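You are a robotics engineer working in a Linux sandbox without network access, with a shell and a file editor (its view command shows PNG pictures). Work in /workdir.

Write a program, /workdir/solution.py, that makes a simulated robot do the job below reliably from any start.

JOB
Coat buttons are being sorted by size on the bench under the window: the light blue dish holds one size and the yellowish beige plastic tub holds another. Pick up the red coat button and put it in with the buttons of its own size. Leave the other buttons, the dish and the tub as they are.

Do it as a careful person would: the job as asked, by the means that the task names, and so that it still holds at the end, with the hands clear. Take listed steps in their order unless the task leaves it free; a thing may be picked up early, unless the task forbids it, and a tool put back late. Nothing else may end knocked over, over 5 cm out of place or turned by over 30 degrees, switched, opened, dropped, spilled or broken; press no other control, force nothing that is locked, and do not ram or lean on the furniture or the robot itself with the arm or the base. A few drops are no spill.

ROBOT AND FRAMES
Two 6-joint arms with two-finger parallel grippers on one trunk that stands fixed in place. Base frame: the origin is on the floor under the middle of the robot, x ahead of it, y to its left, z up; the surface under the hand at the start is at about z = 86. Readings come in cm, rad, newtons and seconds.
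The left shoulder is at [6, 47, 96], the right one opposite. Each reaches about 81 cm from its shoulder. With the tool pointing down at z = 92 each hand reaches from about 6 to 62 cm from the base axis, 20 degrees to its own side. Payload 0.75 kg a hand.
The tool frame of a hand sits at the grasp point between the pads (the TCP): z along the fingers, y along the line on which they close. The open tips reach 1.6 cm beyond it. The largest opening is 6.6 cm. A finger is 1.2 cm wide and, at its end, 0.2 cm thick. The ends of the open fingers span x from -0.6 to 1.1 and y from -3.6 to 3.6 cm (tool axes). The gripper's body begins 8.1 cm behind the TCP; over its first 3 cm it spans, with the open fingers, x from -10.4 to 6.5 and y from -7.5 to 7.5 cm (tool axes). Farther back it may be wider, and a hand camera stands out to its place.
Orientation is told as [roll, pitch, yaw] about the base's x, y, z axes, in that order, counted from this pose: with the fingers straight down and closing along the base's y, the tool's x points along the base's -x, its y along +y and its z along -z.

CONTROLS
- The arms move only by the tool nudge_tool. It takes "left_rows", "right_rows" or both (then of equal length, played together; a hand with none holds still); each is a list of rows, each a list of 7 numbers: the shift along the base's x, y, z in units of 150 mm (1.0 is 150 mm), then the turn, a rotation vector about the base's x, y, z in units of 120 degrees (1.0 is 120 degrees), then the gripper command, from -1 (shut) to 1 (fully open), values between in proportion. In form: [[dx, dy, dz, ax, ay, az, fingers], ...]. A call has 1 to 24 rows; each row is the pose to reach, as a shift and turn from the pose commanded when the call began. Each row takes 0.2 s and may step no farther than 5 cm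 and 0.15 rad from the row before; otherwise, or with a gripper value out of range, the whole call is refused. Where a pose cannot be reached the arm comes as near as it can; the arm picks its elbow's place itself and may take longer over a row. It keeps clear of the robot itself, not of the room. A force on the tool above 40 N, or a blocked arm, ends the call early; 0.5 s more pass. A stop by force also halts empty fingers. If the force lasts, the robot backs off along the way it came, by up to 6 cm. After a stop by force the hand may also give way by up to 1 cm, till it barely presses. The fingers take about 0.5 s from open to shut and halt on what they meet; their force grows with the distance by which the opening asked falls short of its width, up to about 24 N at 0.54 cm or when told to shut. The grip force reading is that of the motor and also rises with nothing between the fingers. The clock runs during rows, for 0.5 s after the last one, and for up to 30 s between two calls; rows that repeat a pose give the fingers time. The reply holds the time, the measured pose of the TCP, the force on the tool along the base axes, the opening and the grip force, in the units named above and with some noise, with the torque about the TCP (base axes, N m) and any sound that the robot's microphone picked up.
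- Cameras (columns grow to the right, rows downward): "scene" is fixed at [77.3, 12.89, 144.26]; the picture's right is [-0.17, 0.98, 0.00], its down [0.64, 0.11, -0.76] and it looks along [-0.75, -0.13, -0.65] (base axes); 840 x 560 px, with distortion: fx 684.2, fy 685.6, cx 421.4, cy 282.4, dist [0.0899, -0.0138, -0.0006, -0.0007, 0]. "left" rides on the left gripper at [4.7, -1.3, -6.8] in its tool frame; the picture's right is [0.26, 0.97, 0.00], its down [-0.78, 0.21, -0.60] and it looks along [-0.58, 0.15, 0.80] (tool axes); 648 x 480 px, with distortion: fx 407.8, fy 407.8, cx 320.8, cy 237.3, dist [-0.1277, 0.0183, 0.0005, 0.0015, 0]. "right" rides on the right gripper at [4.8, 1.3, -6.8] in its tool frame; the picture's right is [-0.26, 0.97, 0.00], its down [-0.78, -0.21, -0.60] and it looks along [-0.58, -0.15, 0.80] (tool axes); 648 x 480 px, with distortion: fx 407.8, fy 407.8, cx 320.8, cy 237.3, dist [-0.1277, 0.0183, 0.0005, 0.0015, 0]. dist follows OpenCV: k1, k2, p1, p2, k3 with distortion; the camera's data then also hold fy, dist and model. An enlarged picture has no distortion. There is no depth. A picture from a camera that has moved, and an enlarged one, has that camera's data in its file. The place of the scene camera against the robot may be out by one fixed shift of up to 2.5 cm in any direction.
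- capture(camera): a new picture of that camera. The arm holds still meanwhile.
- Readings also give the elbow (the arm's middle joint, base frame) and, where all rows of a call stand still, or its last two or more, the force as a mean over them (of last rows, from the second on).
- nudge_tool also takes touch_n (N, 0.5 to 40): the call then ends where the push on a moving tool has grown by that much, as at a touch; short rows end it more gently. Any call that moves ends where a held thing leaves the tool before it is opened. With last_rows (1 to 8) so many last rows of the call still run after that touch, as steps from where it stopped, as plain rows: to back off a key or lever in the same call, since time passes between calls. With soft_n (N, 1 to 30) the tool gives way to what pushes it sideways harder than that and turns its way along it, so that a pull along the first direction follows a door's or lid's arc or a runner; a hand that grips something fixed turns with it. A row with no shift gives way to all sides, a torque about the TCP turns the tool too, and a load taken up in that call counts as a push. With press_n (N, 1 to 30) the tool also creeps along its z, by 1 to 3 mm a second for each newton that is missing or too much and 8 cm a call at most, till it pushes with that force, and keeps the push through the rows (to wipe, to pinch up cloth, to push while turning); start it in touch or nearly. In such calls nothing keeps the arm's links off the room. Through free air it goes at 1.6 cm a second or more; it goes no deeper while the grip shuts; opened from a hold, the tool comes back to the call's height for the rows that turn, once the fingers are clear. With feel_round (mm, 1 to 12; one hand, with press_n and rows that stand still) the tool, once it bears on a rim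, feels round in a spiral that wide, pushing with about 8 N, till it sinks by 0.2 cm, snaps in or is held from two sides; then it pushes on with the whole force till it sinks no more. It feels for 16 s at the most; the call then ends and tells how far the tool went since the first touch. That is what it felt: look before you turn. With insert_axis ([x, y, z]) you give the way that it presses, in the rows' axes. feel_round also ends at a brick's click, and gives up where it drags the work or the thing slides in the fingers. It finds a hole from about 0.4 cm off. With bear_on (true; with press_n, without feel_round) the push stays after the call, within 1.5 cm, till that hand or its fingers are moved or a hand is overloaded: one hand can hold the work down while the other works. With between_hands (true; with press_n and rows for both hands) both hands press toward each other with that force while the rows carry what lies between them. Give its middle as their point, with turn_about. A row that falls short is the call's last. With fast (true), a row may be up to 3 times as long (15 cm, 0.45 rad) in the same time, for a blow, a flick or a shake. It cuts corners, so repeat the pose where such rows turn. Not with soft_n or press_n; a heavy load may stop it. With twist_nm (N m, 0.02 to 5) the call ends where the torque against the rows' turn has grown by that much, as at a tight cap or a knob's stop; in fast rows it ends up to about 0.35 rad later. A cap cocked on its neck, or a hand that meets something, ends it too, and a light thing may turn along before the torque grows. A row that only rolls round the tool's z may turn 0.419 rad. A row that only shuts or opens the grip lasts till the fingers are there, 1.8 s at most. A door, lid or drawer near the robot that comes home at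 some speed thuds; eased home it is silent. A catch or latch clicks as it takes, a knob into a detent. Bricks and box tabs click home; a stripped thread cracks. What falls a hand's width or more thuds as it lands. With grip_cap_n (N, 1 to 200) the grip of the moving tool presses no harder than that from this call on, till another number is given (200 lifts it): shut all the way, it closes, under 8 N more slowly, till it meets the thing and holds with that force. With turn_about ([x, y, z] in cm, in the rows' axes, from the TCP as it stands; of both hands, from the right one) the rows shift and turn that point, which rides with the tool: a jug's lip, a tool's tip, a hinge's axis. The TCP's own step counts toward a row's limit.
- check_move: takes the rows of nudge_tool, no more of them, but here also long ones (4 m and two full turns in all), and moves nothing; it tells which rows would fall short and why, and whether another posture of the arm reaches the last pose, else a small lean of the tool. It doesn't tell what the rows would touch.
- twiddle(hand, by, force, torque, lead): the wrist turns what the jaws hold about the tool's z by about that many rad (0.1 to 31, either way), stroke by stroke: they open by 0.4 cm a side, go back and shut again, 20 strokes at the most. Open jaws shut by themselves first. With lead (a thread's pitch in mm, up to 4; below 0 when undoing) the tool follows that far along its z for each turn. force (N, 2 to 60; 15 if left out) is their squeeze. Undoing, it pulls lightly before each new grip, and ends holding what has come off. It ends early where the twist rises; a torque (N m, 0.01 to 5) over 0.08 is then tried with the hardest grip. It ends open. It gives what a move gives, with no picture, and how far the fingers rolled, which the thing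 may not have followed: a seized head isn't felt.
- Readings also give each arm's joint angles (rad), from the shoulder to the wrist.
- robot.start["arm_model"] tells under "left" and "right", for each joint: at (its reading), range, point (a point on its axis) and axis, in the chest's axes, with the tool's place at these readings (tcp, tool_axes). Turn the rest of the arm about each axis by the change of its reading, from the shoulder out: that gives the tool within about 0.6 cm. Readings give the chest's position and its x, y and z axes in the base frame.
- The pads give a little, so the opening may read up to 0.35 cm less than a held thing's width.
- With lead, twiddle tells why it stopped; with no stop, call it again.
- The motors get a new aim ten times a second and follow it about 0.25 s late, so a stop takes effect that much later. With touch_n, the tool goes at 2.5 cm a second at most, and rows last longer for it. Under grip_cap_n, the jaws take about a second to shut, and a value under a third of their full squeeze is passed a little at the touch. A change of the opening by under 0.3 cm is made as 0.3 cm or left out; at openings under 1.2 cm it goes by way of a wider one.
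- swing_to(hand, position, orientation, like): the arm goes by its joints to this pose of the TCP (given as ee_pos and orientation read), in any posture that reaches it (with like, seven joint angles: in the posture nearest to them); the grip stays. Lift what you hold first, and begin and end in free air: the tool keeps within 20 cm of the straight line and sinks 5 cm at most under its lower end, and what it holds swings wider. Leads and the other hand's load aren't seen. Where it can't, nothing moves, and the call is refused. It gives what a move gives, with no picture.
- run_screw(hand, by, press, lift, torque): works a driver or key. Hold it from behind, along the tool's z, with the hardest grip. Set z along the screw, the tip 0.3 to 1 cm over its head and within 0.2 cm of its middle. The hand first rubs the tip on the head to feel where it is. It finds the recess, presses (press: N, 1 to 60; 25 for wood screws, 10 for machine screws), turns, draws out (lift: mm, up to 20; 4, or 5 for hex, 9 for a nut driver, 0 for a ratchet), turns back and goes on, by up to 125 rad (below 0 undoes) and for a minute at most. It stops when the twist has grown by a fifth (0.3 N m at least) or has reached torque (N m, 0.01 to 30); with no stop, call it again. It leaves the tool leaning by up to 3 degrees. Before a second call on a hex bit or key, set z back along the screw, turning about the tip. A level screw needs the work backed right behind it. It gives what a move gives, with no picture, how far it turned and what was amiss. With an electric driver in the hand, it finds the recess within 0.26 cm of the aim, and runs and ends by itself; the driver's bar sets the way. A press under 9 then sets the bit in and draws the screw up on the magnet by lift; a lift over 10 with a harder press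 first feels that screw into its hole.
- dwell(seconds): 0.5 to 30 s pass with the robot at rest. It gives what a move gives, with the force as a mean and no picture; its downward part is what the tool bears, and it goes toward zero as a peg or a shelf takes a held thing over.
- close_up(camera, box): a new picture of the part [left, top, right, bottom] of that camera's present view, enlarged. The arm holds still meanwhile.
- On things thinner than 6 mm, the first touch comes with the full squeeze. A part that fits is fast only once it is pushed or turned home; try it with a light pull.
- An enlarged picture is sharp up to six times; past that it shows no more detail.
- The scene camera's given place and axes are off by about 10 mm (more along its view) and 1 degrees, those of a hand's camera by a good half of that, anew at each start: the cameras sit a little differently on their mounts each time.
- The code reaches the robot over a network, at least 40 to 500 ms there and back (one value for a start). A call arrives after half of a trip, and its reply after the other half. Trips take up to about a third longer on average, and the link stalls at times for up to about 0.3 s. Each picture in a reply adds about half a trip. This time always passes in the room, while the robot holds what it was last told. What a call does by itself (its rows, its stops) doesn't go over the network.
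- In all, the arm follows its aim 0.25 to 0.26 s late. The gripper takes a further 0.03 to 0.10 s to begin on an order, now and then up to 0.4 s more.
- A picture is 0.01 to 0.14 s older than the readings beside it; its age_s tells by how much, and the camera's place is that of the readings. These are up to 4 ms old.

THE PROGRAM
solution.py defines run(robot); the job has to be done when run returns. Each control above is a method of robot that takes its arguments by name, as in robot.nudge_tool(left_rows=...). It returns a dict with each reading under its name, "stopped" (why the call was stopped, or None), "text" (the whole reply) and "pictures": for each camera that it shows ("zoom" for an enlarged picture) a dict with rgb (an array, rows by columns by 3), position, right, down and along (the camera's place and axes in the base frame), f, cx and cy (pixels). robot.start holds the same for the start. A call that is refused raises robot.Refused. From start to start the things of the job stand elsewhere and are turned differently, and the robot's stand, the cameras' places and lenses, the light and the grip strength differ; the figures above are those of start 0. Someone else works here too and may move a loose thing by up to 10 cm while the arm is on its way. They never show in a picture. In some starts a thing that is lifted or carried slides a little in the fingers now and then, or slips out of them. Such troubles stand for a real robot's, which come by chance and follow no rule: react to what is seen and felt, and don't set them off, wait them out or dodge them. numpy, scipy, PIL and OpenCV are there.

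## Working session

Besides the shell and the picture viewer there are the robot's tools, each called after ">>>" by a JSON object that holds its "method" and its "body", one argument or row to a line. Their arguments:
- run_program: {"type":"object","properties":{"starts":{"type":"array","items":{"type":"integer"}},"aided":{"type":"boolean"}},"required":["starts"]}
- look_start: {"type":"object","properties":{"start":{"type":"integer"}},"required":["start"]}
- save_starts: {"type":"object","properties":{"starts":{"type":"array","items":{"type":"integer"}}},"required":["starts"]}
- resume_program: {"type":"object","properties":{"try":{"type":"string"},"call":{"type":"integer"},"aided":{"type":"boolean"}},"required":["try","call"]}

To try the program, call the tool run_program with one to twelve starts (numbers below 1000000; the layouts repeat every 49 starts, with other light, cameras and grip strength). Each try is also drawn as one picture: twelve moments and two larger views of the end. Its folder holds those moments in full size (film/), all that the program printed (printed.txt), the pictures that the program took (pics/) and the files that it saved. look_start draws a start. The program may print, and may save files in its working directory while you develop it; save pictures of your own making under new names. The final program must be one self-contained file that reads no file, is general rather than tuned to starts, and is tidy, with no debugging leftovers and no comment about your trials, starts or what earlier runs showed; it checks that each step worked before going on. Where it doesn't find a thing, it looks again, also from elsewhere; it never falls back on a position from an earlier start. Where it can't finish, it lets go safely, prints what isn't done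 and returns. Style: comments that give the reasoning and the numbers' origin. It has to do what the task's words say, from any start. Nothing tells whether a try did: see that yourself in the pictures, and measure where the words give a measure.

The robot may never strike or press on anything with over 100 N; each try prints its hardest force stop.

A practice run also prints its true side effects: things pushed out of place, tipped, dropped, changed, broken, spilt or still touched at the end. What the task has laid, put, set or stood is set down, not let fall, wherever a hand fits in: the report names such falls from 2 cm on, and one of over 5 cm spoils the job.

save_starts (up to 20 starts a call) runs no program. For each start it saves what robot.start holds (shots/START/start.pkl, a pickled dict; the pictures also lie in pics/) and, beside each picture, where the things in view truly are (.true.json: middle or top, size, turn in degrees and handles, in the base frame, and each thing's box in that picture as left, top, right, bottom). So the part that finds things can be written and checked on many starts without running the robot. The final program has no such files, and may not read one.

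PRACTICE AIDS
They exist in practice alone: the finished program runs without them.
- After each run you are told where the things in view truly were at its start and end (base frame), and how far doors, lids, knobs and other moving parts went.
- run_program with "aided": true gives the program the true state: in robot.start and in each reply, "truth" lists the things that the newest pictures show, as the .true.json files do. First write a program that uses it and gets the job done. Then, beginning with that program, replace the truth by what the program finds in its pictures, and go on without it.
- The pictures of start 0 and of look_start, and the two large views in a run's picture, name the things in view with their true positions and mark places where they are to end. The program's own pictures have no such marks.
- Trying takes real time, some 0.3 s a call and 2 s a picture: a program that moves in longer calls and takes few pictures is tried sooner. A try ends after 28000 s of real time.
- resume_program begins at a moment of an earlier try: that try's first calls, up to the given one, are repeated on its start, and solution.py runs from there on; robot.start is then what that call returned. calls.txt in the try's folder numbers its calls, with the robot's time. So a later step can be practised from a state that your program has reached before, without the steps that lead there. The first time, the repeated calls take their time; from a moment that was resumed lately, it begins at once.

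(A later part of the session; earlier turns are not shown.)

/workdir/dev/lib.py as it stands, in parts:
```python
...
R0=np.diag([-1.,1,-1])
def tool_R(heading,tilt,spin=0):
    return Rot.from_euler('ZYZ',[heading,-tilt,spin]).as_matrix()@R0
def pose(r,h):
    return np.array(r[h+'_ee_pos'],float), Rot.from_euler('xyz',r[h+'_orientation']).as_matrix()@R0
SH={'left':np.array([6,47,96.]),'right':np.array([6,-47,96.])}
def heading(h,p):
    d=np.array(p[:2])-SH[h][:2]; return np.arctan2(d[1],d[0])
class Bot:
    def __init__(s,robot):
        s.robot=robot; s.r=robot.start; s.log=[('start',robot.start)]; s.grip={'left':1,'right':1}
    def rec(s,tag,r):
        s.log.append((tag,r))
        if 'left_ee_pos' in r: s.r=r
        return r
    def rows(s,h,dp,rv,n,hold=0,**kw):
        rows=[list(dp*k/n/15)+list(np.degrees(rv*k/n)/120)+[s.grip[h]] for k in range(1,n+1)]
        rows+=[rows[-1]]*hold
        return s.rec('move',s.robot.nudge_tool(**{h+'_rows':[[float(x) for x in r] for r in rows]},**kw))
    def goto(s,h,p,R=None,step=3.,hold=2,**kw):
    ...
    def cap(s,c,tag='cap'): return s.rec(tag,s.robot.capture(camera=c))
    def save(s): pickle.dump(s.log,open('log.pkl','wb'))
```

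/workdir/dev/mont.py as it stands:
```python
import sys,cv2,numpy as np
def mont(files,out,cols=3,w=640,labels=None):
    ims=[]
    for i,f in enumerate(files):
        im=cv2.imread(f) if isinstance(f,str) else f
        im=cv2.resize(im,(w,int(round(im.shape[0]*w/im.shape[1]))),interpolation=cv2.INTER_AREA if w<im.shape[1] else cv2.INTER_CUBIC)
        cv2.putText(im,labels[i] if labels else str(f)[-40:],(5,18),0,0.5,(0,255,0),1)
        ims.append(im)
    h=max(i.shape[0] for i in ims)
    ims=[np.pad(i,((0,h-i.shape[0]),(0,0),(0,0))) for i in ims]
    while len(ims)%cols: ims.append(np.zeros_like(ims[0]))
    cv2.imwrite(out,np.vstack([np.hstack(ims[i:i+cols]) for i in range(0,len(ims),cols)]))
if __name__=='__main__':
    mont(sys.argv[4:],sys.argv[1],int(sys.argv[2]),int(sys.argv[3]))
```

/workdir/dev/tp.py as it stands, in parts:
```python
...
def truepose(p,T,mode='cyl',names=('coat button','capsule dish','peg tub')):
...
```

```bash
cd /workdir; python3 -c "
import pickle
L=pickle.load(open('runs/003_start7/log.pkl','rb'))
print(L[3][1]['truth'][:2]); print(L[0][1]['truth'][:2])
"; cat runs/003_start7/pics/004_right.json; echo; cat > dev/t1.py <<'E'
from tp import *
import os
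for s in sorted(int(x) for x in os.listdir('shots'))[:24]:
    d=pickle.load(open(f'shots/{s}/start.pkl','rb'))
    o=f'{s:3d}'
    for c in('scene','right'):
        T=json.load(open(f'shots/{s}/pics/000_{c}.true.json'))['things']
        x,n,f=truepose(d['pictures'][c],T)
        if n>=4: o+=f' | {c} {n} {np.degrees(x[:3])} {x[3:]} {np.std(f):.2f}'
    print(o)
E
python3 dev/t1.py 2>/dev/null
```

```text
[{'name': 'coat button', 'centre': [43.8, 8.1, 86.2], 'size': [3.0, 3.0, 0.4], 'yaw': -105.0, 'tilt': 0, 'foot_top_z': [86.0, 86.4]}, {'name': 'capsule dish', 'top': [55.0, -5.5, 86.3], 'size': [13.0, 9.0], 'yaw': 0.0}]
[{'name': 'coat button', 'centre': [43.8, 8.1, 86.2], 'size': [3.0, 3.0, 0.4], 'yaw': -105.0, 'tilt': 0, 'foot_top_z': [86.0, 86.4]}, {'name': 'capsule dish', 'top': [55.0, -5.5, 86.3], 'size': [13.0, 9.0], 'yaw': 0.0}]
{"position": [28.88, -20.14, 125.18], "right": [-0.5369, 0.8435, 0.0122], "down": [0.6838, 0.4266, 0.592], "along": [0.4942, 0.3262, -0.8059], "f": 407.8, "cx": 320.8, "cy": 237.3, "fy": 407.8, "dist": [-0.1277, 0.0183, 0.0005, 0.0015, 0], "model": "radial", "age_s": 0.032}
  0 | scene 7 [-0.35  0.16 -1.16] [ 0.04 -0.73 -1.82] 0.65 | right 5 [-0.57  0.07 -2.75] [-0.09  1.16  0.18] 0.69
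  1 | scene 5 [-3.73 -2.71 -2.83] [-4.42 -4.5  10.25] 18.94 | right 5 [-0.95  2.32 -0.49] [ 0.06 -0.93 -0.26] 5.27
  2 | scene 7 [ 0.19 -0.08 -0.55] [ 0.69  0.03 -1.87] 0.67 | right 4 [ 0.89 -1.64  1.01] [-1.23  0.58  0.27] 3.82
  3 | scene 5 [-7.43 -4.72  1.86] [-2.91 10.07  9.89] 17.96 | right 6 [ 3.81 -0.53  2.94] [-1.04 -0.32  0.06] 2.01
  4 | scene 5 [ 0.23  1.39 -0.62] [ 1.24  1.   -1.12] 1.19 | right 4 [ 1.65 -5.47  1.63] [-1.94 -0.57 -2.59] 1.75
  5 | scene 7 [0.21 0.53 0.13] [-0.1  -0.29 -1.44] 0.57 | right 4 [ 0.28 -0.88 -1.28] [-0.96 -0.02  0.98] 0.95
  6 | scene 6 [ 1.53  0.18 -0.16] [ 1.27 -2.45 -0.75] 12.81 | right 5 [-2.4  -0.48 -1.42] [0.06 1.38 0.75] 1.53
  7 | scene 5 [-6.08 -1.61  0.68] [-2.56  6.18  6.36] 18.36 | right 7 [-0.74 -1.49  2.57] [-1.16 -1.2  -0.08] 5.14
  8 | scene 5 [-2.48 -2.58 -0.69] [-2.62  1.58  4.88] 15.95 | right 6 [-3.25 -2.55 -0.12] [-0.43  0.7   0.62] 5.24
  9 | scene 7 [-0.15  1.51 -0.34] [ 1.19 -0.23 -1.12] 0.62 | right 6 [-2.42  2.64  5.04] [ 0.29 -1.12  0.52] 4.37
 10 | scene 4 [ 1.32 -0.4  -0.34] [-1.02 -1.01 -2.19] 0.62 | right 4 [ 4.75 -2.52 -3.78] [-2.5   2.7  -1.61] 0.96
 11
 12 | scene 6 [-0.56 -1.51  0.69] [0.93 0.07 0.03] 13.70 | right 5 [-1.64 -2.58 -0.62] [ 0.56 -0.18  0.12] 2.84
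 13 | scene 4 [ 0.74 -2.11 -0.29] [-4.06 -2.95  0.56] 10.48 | right 4 [-1.19 -4.45  1.02] [-2.77 -0.61 -1.39] 1.56
 14 | scene 5 [-3.   -5.99 -2.8 ] [-5.19 -3.72 10.3 ] 18.46 | right 5 [2.36 2.01 2.  ] [-0.26 -0.89  1.39] 8.14
 16
 17 | scene 7 [ 0.2   1.09 -0.25] [ 1.08  0.62 -1.87] 0.67 | right 6 [-1.15  0.73  2.39] [-0.64 -1.63  0.47] 5.09
 18 | scene 7 [ 0.58 -0.07 -0.53] [ 0.73  0.53 -0.09] 0.74 | right 5 [ 3.81  1.84 -0.94] [-1.21  0.31  1.1 ] 1.19
 19 | scene 5 [ 0.88  0.23 -1.06] [ 1.25 -0.6  -1.69] 0.55 | right 4 [ 1.88 -1.89 -3.24] [-1.53  0.1  -2.03] 1.59
 20 | scene 6 [ 1.11 -2.43  0.69] [-2.1  -1.59 -0.59] 11.88 | right 5 [-0.41 -1.45  1.59] [-0.58 -0.64 -0.19] 4.20
 21 | scene 5 [3.23 1.47 0.53] [ 2.   -3.46 -1.78] 9.83 | right 7 [0.95 4.51 0.65] [ 0.55 -1.66  0.59] 5.69
 22 | scene 7 [ 0.09  0.53 -0.37] [ 1.65 -0.22  0.88] 0.74 | right 7 [-1.42 -1.69  1.06] [-0.76 -0.11  0.36] 2.00
 23 | right 4 [-1.61 -1.32  0.68] [-0.02 -1.24  0.5 ] 2.26
 24 | scene 7 [0.68 0.99 0.6 ] [ 1.22 -0.56 -2.77] 1.73 | right 6 [ 1.03  2.2  -2.49] [-0.78 -0.04 -0.86] 2.52
```

```bash
cd /workdir; cat > dev/t2.py <<'E'
from tp import *
from mont import mont
P='runs/003_start7/pics/'
a=cv2.imread(P+'032_zoom.png'); b=cv2.imread(P+'025_right.png')[0:260,200:600]
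c=cv2.imread('shots/13/pics/000_scene.png')[60:400,100:420]
d=cv2.imread('shots/1/pics/000_scene.png')[40:340,200:520]
mont([a,b,c,d],'dev/m1.png',2,760,labels='abcd')
E
python3 dev/t2.py
```

```text
(no output)
```

View /workdir/dev/m1.png

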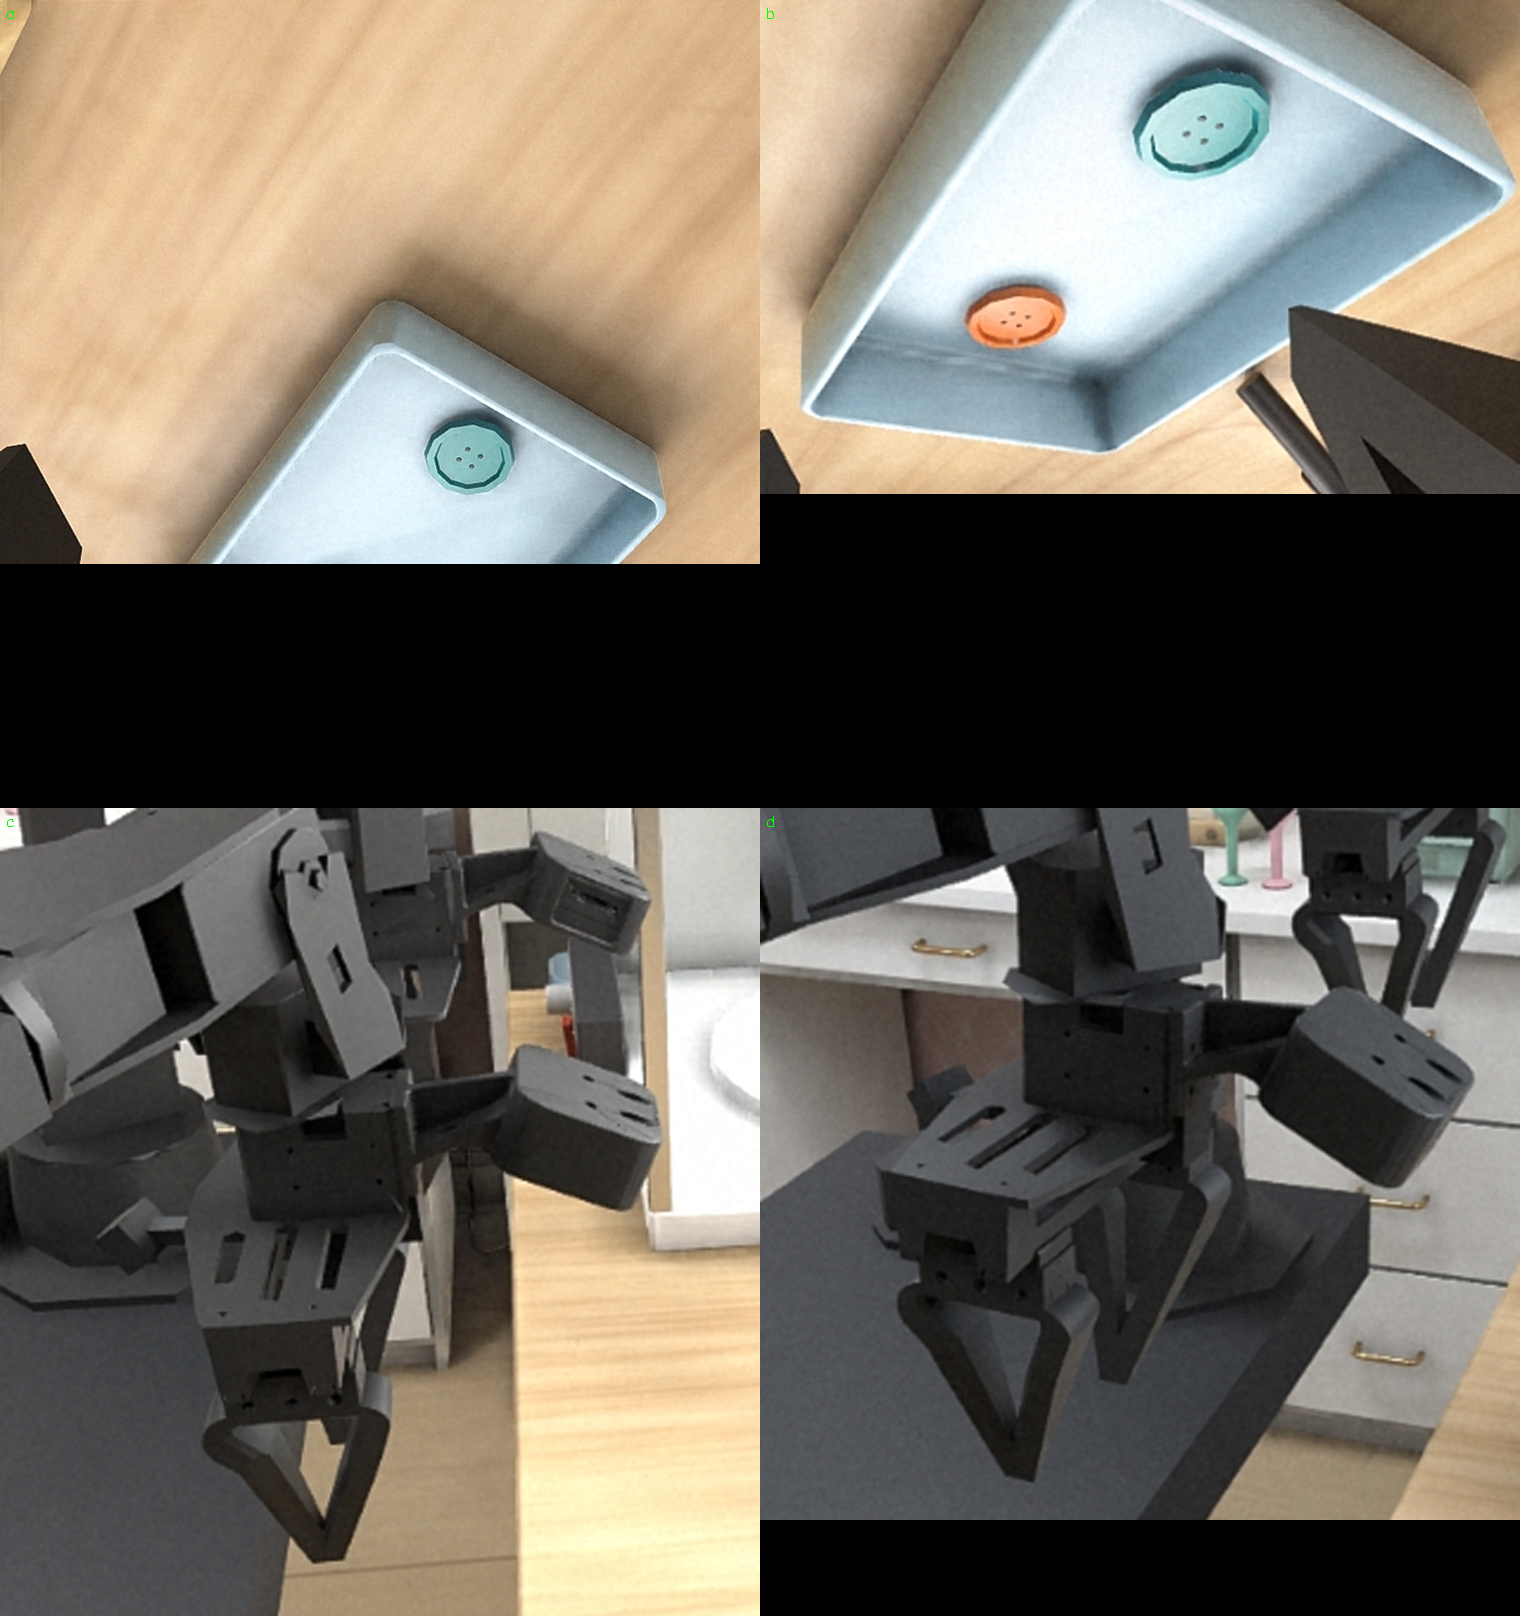

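```bash
cd /workdir; python3 - <<'E'
s=open('dev/lib.py').read()
s=s.replace("""        return s.rec('move',s.robot.nudge_tool(**{h+'_rows':[[float(x) for x in r] for r in rows]},**kw))""",
"""        r=s.robot.nudge_tool(**{h+'_rows':[[float(x) for x in r] for r in rows]},**kw)
        r['cmd']=(h,dp,rv); s.cp[h]=s.cp[h]+dp; s.cR[h]=Rot.from_rotvec(rv).as_matrix()@s.cR[h]
        return s.rec('move',r)
    def abs(s,h,p,R=None,step=3.,hold=2,**kw):
        dp=np.array(p)-s.cp[h]
        rv=np.zeros(3) if R is None else Rot.from_matrix(R@s.cR[h].T).as_rotvec()
        n=max(1,int(np.ceil(max(np.linalg.norm(dp)/step,np.linalg.norm(rv)/.135))))
        return s.rows(h,dp,rv,n,hold,**kw)""")
s=s.replace("s.grip={'left':1,'right':1}","s.grip={'left':1,'right':1}; s.cp={h:pose(s.r,h)[0]+[0,0,.4] for h in SH}; s.cR={h:R0 for h in SH}")
open('dev/lib.py','w').write(s)
E
cat > dev/exp2.py <<'E'
def run(robot):
    b=Bot(robot); T=robot.start['truth']
    D=np.array([t for t in T if t['name']=='capsule dish' and 'centre' in t][0]['centre'])
    Rd=np.array([t for t in T if t['name']=='coat button' and t['centre'][2]<86.3][0]['centre'])
    h='right'
    def F(p,tilt,dh=-.3): return tool_R(heading(h,p)+dh,np.radians(tilt))@Rot.from_euler('z',np.pi).as_matrix()
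    def go(p,tilt,dh=-.3,cap=True):
        R=F(p,tilt,dh); r=b.abs(h,p,R); pm,Rm=pose(r,h)
        print('t',r['time_s'],'err',(pm-p).round(2),np.degrees(Rot.from_matrix(Rm@R.T).as_rotvec()).round(2),r['stopped'],r[h+'_joint angles'],file=out)
        if cap: b.cap(h)
    out=open('out.txt','w')
    try:
        b.abs('left',[8,25,112])
        p=np.array([30,-16,114.]); b.abs(h,p,tool_R(1.5,0)); b.abs(h,p,tool_R(3,0))
        for (dx,dy,z,tilt,dh) in [(-16,-8,120,20,-.3),(-10,-4,122,35,-.3),(-10,-14,122,35,-.3),(-6,-4,112,35,-.3),(-6,-4,112,25,-.3),(-6,-4,112,25,-.6),(-3,-2,104,30,-.3),(-3,-2,104,42,-.3),(-3,-2,104,20,-.3),(-3,-2,98,30,-.3),(-3,-2,104,30,-.3),(-10,0,108,30,-.3)]:
            go(np.array([D[0]+dx,D[1]+dy,z]),tilt,dh)
        go(Rd+[-1,-1,12],25); go(Rd+[-.5,-.5,6],25)
        b.cap('scene')
        for ax,n,st in((2,6,.3),(0,5,.25),(1,5,.25)):
            for sg in [1]*n+[-1]*(2*n-1)+[1]*(n-1):
                b.rows(h,np.eye(3)[ax]*st*sg,np.zeros(3),1,hold=1)
        b.grip[h]=.3
        for k in range(22):
            r=b.rows(h,np.array([0,0,-.3]),np.zeros(3),1,hold=1)
            print(b.cp[h].round(2),r[h+'_ee_pos'],r[h+'_force'],r[h+'_width'],r['stopped'],file=out)
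            if k>=11 and k%2: b.cap(h,'capt')
        b.cap('scene')
    finally: b.save(); out.close()
E
cat dev/lib.py dev/exp2.py > solution.py
```

```text
(no output)
```

>>> {"method": "run_program", "body": {
  "starts": [14],
  "aided": true
}}

```text
start 14: the program ran to its end; ended at 162 s after 119 calls; force stops 0; side effects: none; picture: runs/004_start14/film.png
truly, at the start (base frame, cm): coat button middle [32.0, 2.9, 86.2], turned 55.0 degrees; capsule dish top [50.0, -12.7, 86.3], turned 0.0 degrees; camera shutter button middle [51.0, 5.3, 103.6], slid to -0.0 (shut 0.0, open 0.2); coat button middle [46.0, -12.7, 86.6], turned 0.0 degrees; camera middle [55.0, 4.3, 94.6], turned -180.0 degrees; capsule dish middle [50.0, -12.7, 87.5], turned 0.0 degrees; camera lens cap middle [55.3, 11.7, 99.2], turned to 0.0 degrees (shut 0.0, open 110.0); peg tub middle [50.0, -36.7, 88.5], turned 0.0 degrees; camera power switch middle [58.5, 5.3, 103.9], turned to -7.0 degrees (shut -7.0, open 7.0); coat button middle [54.0, -12.7, 86.6], turned 0.0 degrees; coat button middle [54.0, -36.7, 86.6], turned 0.0 degrees; shoe dryer lid middle [47.9, -60.0, 102.8], turned to -0.0 degrees (shut 0.0, open 80.0); shoe dryer middle [48.0, -60.0, 89.5], turned -90.0 degrees
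truly, at the end (base frame, cm): coat button middle [32.0, 2.9, 86.2], turned 55.0 degrees; capsule dish top [50.0, -12.7, 86.3], turned 0.0 degrees; coat button middle [46.0, -12.7, 86.6], turned 0.0 degrees; capsule dish middle [50.0, -12.7, 87.5], turned 0.0 degrees; camera shutter button middle [51.0, 5.3, 103.6], slid to -0.0 (shut 0.0, open 0.2); camera middle [55.0, 4.3, 94.6], turned -180.0 degrees; coat button middle [54.0, -12.7, 86.6], turned 0.0 degrees; camera lens cap middle [55.3, 11.7, 99.2], turned to 0.0 degrees (shut 0.0, open 110.0); camera power switch middle [58.5, 5.3, 103.9], turned to -7.0 degrees (shut -7.0, open 7.0); peg tub middle [50.0, -36.7, 88.5], turned 0.0 degrees
truly, parts that move: camera shutter button slides from 0 (shut) to 2 (open) mm: -0 at the start, -0 to -0 on the way, -0 at the end; camera lens cap turns from 0 (shut) to 110 (open) degrees: 0 at the start, 0 to 0 on the way, 0 at the end; camera power switch turns from -7 (shut) to 7 (open) degrees: -7 at the start, -7 to -7 on the way, -7 at the end; shoe dryer lid turns from 0 (shut) to 80 (open) degrees: -0 at the start, -0 to -0 on the way, -0 at the end
```

```bash
cd /workdir; cat runs/004_start14/out.txt; python3 dev/mont.py dev/m1.png 5 384 $(ls runs/004_start14/pics/*{right,scene}.png | grep -v 000_ | sort | sed -n '1,16p;19,22p')
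```

```text
t 13.2 err [ 0.29  0.51 -1.02] [-1.89  1.88 -0.09] None [0.822, -0.002, 0.0, 1.161, -0.124, 1.7, -2.808]
t 15.9 err [-0.07 -0.16 -0.33] [-1.49  1.07  0.17] None [0.826, 0.068, 0.0, 1.061, -0.227, 1.471, -2.793]
t 18.7 err [ 0.36  0.54 -0.93] [-1.63  2.18  0.35] None [0.661, -0.115, 0.0, 1.295, -0.237, 1.442, -2.763]
t 21.7 err [-0.18 -0.06  0.02] [-0.55  0.76 -0.02] None [0.764, 0.072, 0.0, 1.398, -0.244, 1.126, -2.707]
t 24.1 err [-0.17  0.03 -0.32] [-1.03  0.91  0.14] None [0.738, 0.187, 0.0, 1.197, -0.157, 1.372, -2.78]
t 26.7 err [-0.07 -0.13 -0.32] [-0.72  1.23  0.03] None [0.784, 0.239, 0.0, 1.124, -0.276, 1.468, -2.449]
t 29.2 err [-0.29  0.1   0.11] [-0.92  0.72 -0.09] None [0.745, 0.244, 0.0, 1.398, -0.22, 1.037, -2.698]
t 31.6 err [ 0.13  0.1  -1.87] [-2.27  2.68 -0.2 ] None [0.766, 0.188, 0.0, 1.606, -0.391, 0.756, -2.541]
t 34.2 err [-0.25 -0.04 -0.37] [-1.04  0.89  0.13] None [0.716, 0.351, 0.0, 1.206, -0.126, 1.278, -2.78]
t 36.5 err [-0.09 -0.1  -1.76] [-2.1   2.48 -0.1 ] None [0.737, 0.314, 0.0, 1.552, -0.239, 0.855, -2.658]
t 38.8 err [ 0.02  0.03 -2.31] [-2.33  2.63 -0.12] None [0.737, 0.283, 0.0, 1.408, -0.213, 1.026, -2.705]
t 41.4 err [ 0.25  0.32 -1.48] [-2.26  1.75 -0.19] None [0.867, 0.141, 0.0, 1.45, -0.211, 1.115, -2.716]
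t 44.7 err [-0.13 -0.18 -0.3 ] [-1.67  0.61 -0.13] None [1.154, 0.419, 0.0, 1.311, -0.176, 1.037, -2.726]
t 47.3 err [-0.19 -0.07  0.11] [-1.24  0.56  0.38] None [1.148, 0.487, 0.0, 1.393, -0.188, 0.881, -2.704]
[31.5  2.4 91.9] [31.41, 1.97, 91.37] [-1.9, -4.8, 1.5] 4.3 None
[31.5  2.4 91.6] [31.39, 2.2, 91.42] [2.6, 3.3, 4.7] 4.3 None
[31.5  2.4 91.3] [31.44, 2.26, 91.34] [2.4, 2.2, 5.7] 4.3 None
[31.5  2.4 91. ] [31.41, 2.27, 91.03] [2.0, 1.9, 5.1] 4.3 None
[31.5  2.4 90.7] [31.41, 2.26, 90.69] [2.1, 1.9, 6.7] 4.3 None
[31.5  2.4 90.4] [31.45, 2.31, 90.33] [1.3, 2.0, 5.9] 4.3 None
[31.5  2.4 90.1] [31.39, 2.25, 90.03] [1.9, 1.5, 5.8] 4.3 None
[31.5  2.4 89.8] [31.39, 2.27, 89.65] [0.6, -0.9, 5.7] 4.3 None
[31.5  2.4 89.5] [31.41, 2.34, 89.43] [1.7, 2.5, 5.9] 4.3 None
[31.5  2.4 89.2] [31.37, 2.29, 89.22] [1.3, 3.2, 5.6] 4.3 None
[31.5  2.4 88.9] [31.37, 2.29, 88.93] [1.2, 3.0, 5.6] 4.3 None
[31.5  2.4 88.6] [31.4, 2.29, 88.66] [1.3, 2.7, 6.0] 4.3 None
[31.5  2.4 88.3] [31.38, 2.29, 88.4] [1.2, 3.1, 5.6] 4.3 None
[31.5  2.4 88. ] [31.32, 2.22, 88.03] [1.9, 1.8, 6.6] 4.3 None
[31.5  2.4 87.7] [31.37, 2.25, 87.77] [0.9, 2.5, 6.6] 4.3 None
[31.5  2.4 87.4] [31.36, 2.23, 87.45] [0.9, 2.1, 8.1] 4.3 None
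[31.5  2.4 87.1] [31.36, 2.25, 87.44] [-0.4, 2.2, 12.1] 4.32 None
[31.5  2.4 86.8] [31.37, 2.27, 87.44] [0.0, 1.5, 15.6] 4.34 None
[31.5  2.4 86.5] [31.37, 2.28, 87.43] [-1.8, -1.1, 20.1] 4.36 None
[31.5  2.4 86.2] [31.39, 2.31, 87.41] [-4.7, -4.0, 22.2] 4.38 None
[31.5  2.4 85.9] [31.39, 2.31, 87.4] [-4.1, -5.4, 25.2] 4.38 None
[31.5  2.4 85.6] [31.39, 2.33, 87.4] [-5.6, -8.2, 26.8] 4.4 None
```

View /workdir/dev/m1.png

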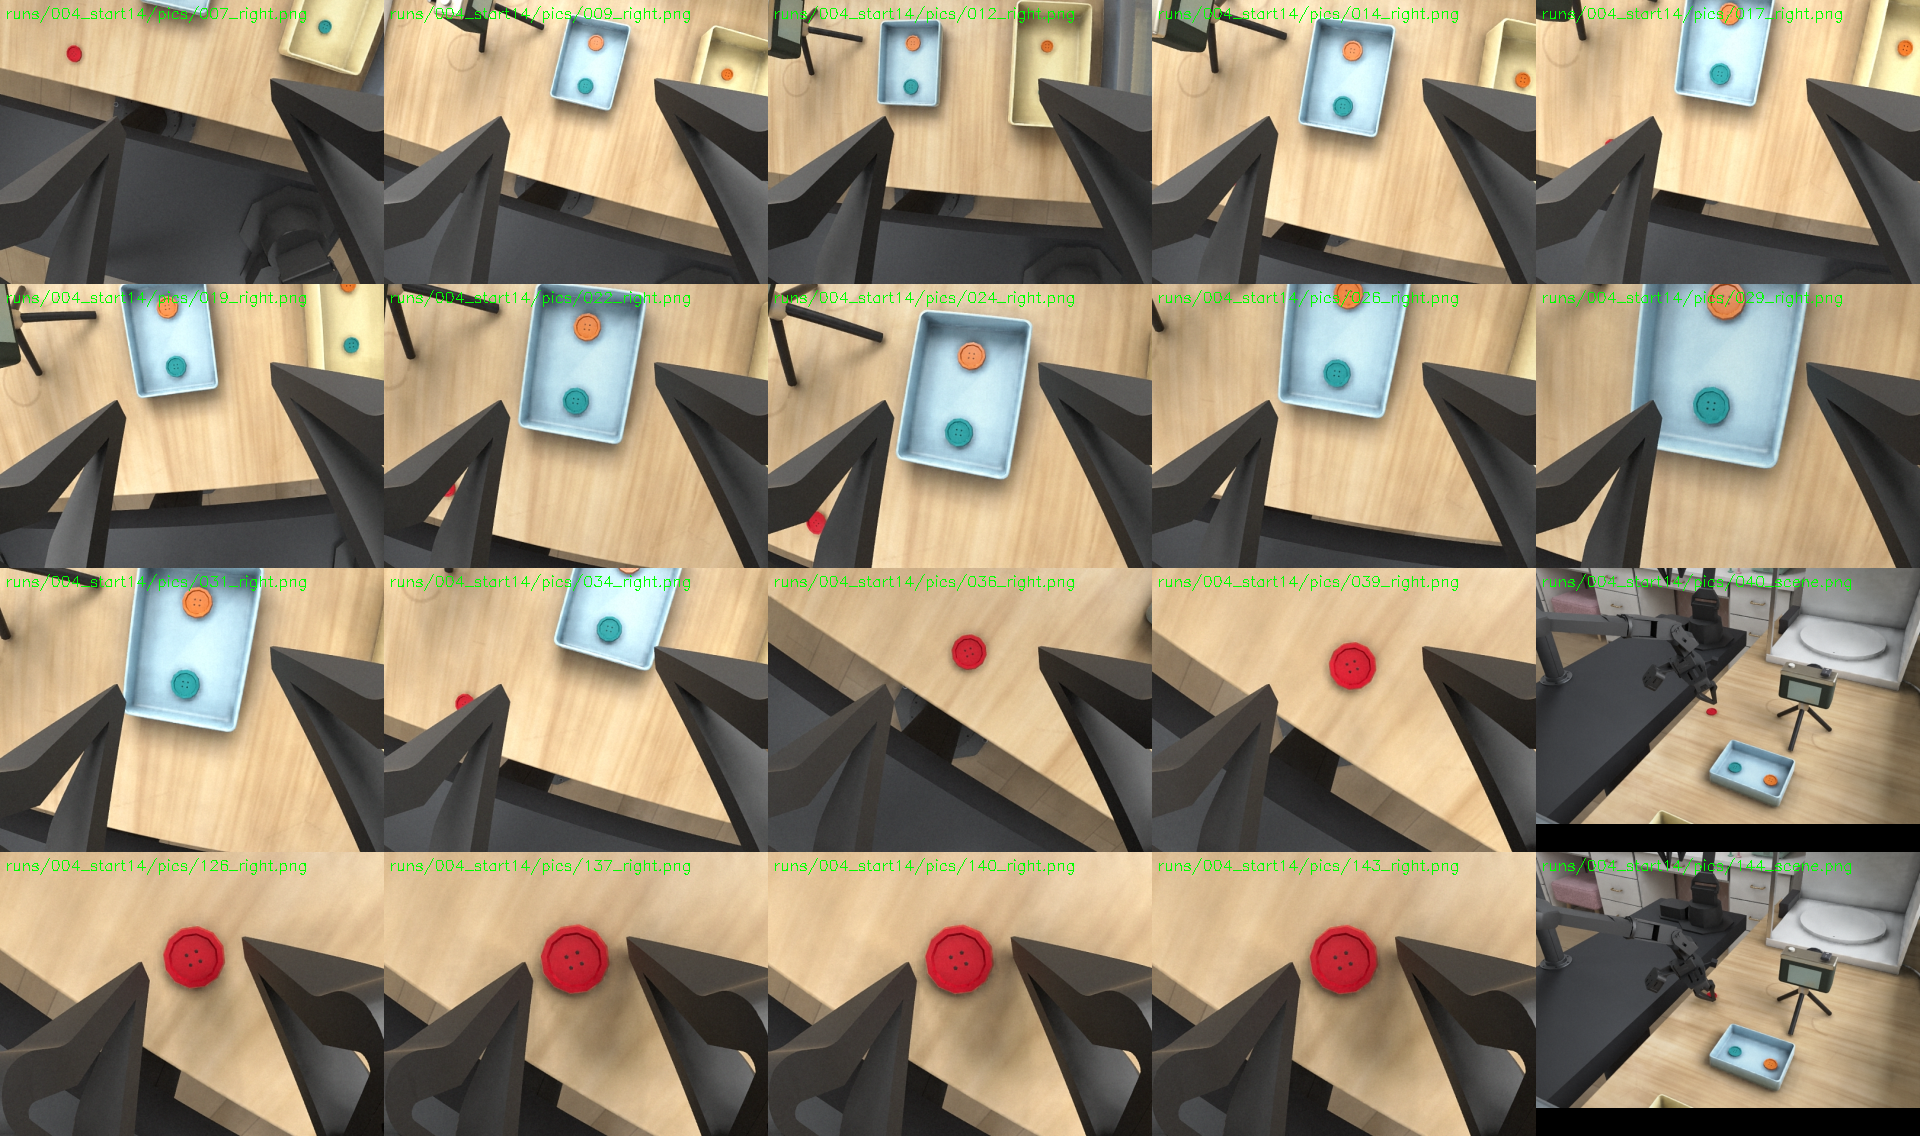

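```bash
cd /workdir; cat > dev/kin.py <<'E'
from tp import *
def fk(m,q,dq=None):
    T=np.eye(4)
    for i in range(7):
        a=np.array(m['axis'][i]); 
        if not a.any(): continue
        a=a/np.linalg.norm(a); R=Rot.from_rotvec(a*(q[i]-m['at'][i])).as_matrix(); c=np.array(m['point'][i])
        S=np.eye(4); S[:3,:3]=R; S[:3,3]=c-R@c; T=T@S
    A=np.array(m['tool_axes']).T; u,_,v=np.linalg.svd(A)
    return T[:3,:3]@m['tcp']+T[:3,3]+[0,0,96], T[:3,:3]@u@v
def ik(m,p,R,q0):
    def res(q):
        a,B=fk(m,q); return np.r_[a-p,20*Rot.from_matrix(B@R.T).as_rotvec(),q[2]]
    return least_squares(res,q0).x
E
cat > dev/t3.py <<'E'
from kin import *
import matplotlib; matplotlib.use('Agg'); import matplotlib.pyplot as plt
L=pickle.load(open(sys.argv[1]+'/log.pkl','rb')); h='right'; m=L[0][1]['arm_model'][h]
cp=pose(L[0][1],h)[0]+[0,0,.4]; cR=R0; Q=[];C=[];E=[]
for tag,r in L:
    if tag=='move' and r['cmd'][0]==h:
        cp=cp+r['cmd'][1]; cR=Rot.from_rotvec(r['cmd'][2]).as_matrix()@cR
        q=np.array(r[h+'_joint angles']); Q.append(q); C.append(ik(m,cp,cR,q)); E.append(fk(m,q)[0]-r[h+'_ee_pos'])
Q=np.array(Q);C=np.array(C); print(np.mean(E,0),np.std(E,0))
f,ax=plt.subplots(3,2,figsize=(14,8))
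for a,j in zip(ax.flat,[0,1,3,4,5,6]):
    a.plot((C-Q)[:,j]*1000,'.-',label='cmd-q mrad'); a.plot(np.r_[0,np.clip(np.diff(Q[:,j])*1000,-15,15)],'.-',lw=.5,label='dq'); a.set_title(str(j)); a.grid()
plt.tight_layout(); plt.savefig('dev/m1.png',dpi=90)
E
python3 dev/t3.py runs/004_start14
```

```text
Traceback (most recent call last):
  File "/workdir/dev/t3.py", line 2, in <module>
    import matplotlib; matplotlib.use('Agg'); import matplotlib.pyplot as plt
    ^^^^^^^^^^^^^^^^^
ModuleNotFoundError: No module named 'matplotlib'
```

```bash
cd /workdir; sed -i '/matplotlib/d;/^f,ax/,$d' dev/t3.py; cat >> dev/t3.py <<'E'
J=[0,1,3,4,5,6]
for k in list(range(2,16))+list(range(16,62,1))+list(range(66,100,6)):
    if k<len(Q): print(k,np.round((C-Q)[k,J]*1000).astype(int),np.round((Q[k]-Q[k-1])[J]*1000).astype(int))
E
python3 dev/t3.py runs/004_start14
```

```text
[ 0.01  0.01 -0.  ] [0.03 0.03 0.04]
2 [ -5 -40  21   1 -27  -4] [ -87 -171   70 -129 -199 -719]
3 [  0 -14  18   1 -33  12] [   4   70 -100 -103 -229   15]
4 [ -5 -40  27  -1 -33   8] [-165 -183  234  -10  -29   30]
5 [ -1  -6  13  -3 -24   3] [ 103  187  103   -7 -316   56]
6 [ -3 -11  10   3 -23   2] [ -26  115 -201   87  246  -73]
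7 [  3 -13  12  -7 -23   9] [  46   52  -73 -119   96  331]
8 [ -9  -7  18   4 -33  -4] [ -39    5  274   56 -431 -249]
9 [  1 -44  22 -16 -38  17] [  21  -56  208 -171 -281  157]
10 [ -5  -8   5   4 -19   0] [ -50  163 -400  265  522 -239]
11 [ -1 -41  16 -10 -33  10] [  21  -37  346 -113 -423  122]
12 [ -1 -46   8  -3 -22   3] [   0  -31 -144   26  171  -47]
13 [ -1 -43  23   2 -28   2] [ 130 -142   42    2   89  -11]
14 [ -3 -13  19   1 -37   1] [ 287  278 -139   35  -78  -10]
15 [ -1  -7  22  -9 -38  15] [  -6   68   82  -12 -156   22]
16 [ -1 -10  15  -8 -30  13] [0 0 2 0 0 0]
17 [ -1 -13  10  -6 -31  11] [0 0 0 0 9 0]
18 [ -1 -19   9  -5 -28   9] [ 0  2 -4  0  5  0]
19 [ -1 -22   8  -3 -26   7] [ 0  0 -5  0  7  0]
20 [ -1 -25   8  -2 -27   6] [ 0  0 -5  0  9 -1]
21 [ -1 -27   6  -2 -26   6] [ 0  0 -4  1  7 -2]
22 [ -1 -25  14  -3 -34   8] [ 0  0 -2  0  0  0]
23 [ -1 -22  19  -4 -35  10] [ 0  0  0  0 -7  0]
24 [ -1 -19  18  -6 -34  12] [  0   0   7   0 -10   0]
25 [ -1 -15  16  -7 -33  14] [ 0  0  7  0 -9  0]
26 [ -1 -12  14  -8 -30  13] [  0   0   7  -1 -11   3]
27 [ -1  -9  15  -7 -33  11] [ 0  0  4 -2 -5  4]
28 [ -1  -7  15  -6 -31  14] [  0   1   5  -2 -10   0]
29 [ -1  -7  18  -8 -33  14] [ 0  4  2  0 -6  2]
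30 [  0  -9  21  -7 -34  15] [-1  5  1 -2 -7  1]
31 [  0  -9  19  -8 -34  11] [ 0  4  7 -1 -8  6]
32 [  0  -8  17  -8 -33  13] [ 0  3  6 -2 -9  1]
33 [  0 -12  13  -6 -25  10] [0 0 0 0 0 0]
34 [  0 -16   8  -4 -26   8] [0 0 0 0 9 0]
35 [ -1 -19   6  -3 -26   6] [ 1  0 -2  0  8  0]
36 [ -1 -23   6  -1 -25   7] [ 0  0 -5  0  7 -3]
37 [ -1 -26   7  -2 -24   6] [ 0  0 -6  2  7 -2]
38 [ -5 -22   4  -2 -25   5] [-1  0 -3  3  2 -5]
39 [ -3 -19   2  -1 -23   5] [-7  0 -4  2  0 -7]
40 [ -4 -16   3  -1 -24   4] [-4  0 -6  3  2 -5]
41 [ -3 -14   4  -3 -25   4] [-5  2 -7  4  3 -7]
42 [ -4 -10   7  -1 -28   3] [-4  0 -9  1  4 -5]
43 [  1 -14  13  -4 -29   9] [0 0 0 0 0 0]
44 [  1 -18  19  -5 -31   9] [ 4  0  0 -1  0  7]
45 [ -1 -21  14  -1 -28   5] [ 7  0 10 -7 -4 10]
46 [  1 -24  14  -2 -30   9] [ 3  0  6 -2  0  3]
47 [  0 -28  14  -2 -28   8] [ 6  0  6 -3 -3  7]
48 [  1 -31  18  -3 -29   9] [ 3  0  2 -2  0  6]
49 [  1 -35  14  -2 -29   8] [ 5  0  9 -4 -2  8]
50 [  0 -36  17  -3 -30   8] [ 6 -2  3 -1  0  6]
51 [  2 -39  13  -2 -29   8] [ 3  0  9 -4 -2  7]
52 [ -3 -36   8   1 -28   3] [ 0  0  0  0  0 -2]
53 [ -3 -33   2   1 -26   4] [-5  0  0  2 -1 -7]
54 [ -4 -27   4   2 -24   2] [-4 -2 -7  2  0 -5]
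55 [ -5 -24   1   2 -23   1] [-3  0 -3  3  0 -6]
56 [ -3 -16   1   2 -21   3] [  0   0 -13   0   3   0]
57 [ -1  -9   4   2 -22   4] [  0   0 -15   0   7   0]
58 [ -1  -8   3   1 -22   6] [  2   7 -12   0   5  -1]
59 [  0  -9   4   1 -22   7] [  1   9 -14   0   6   0]
60 [  0  -7   3   1 -23   6] [  2   5 -13   0   7   3]
61 [ -2 -14  17   1 -29   4] [0 0 0 0 0 0]
66 [ -2 -47  16   2 -29   3] [-3 -4 16  0 -7 -2]
72 [  0 -19   4   0 -22   5] [  2   0 -12   0   5   0]
78 [ -1  -5  14  -4 -28   7] [ 0  4  5  0 -9  2]
84 [ -1  -4  13  -4 -28   7] [ 0  3  5 -3 -8  2]
90 [ -1   2  13  -3 -32   3] [ 0  0  1 -3 -3  5]
```

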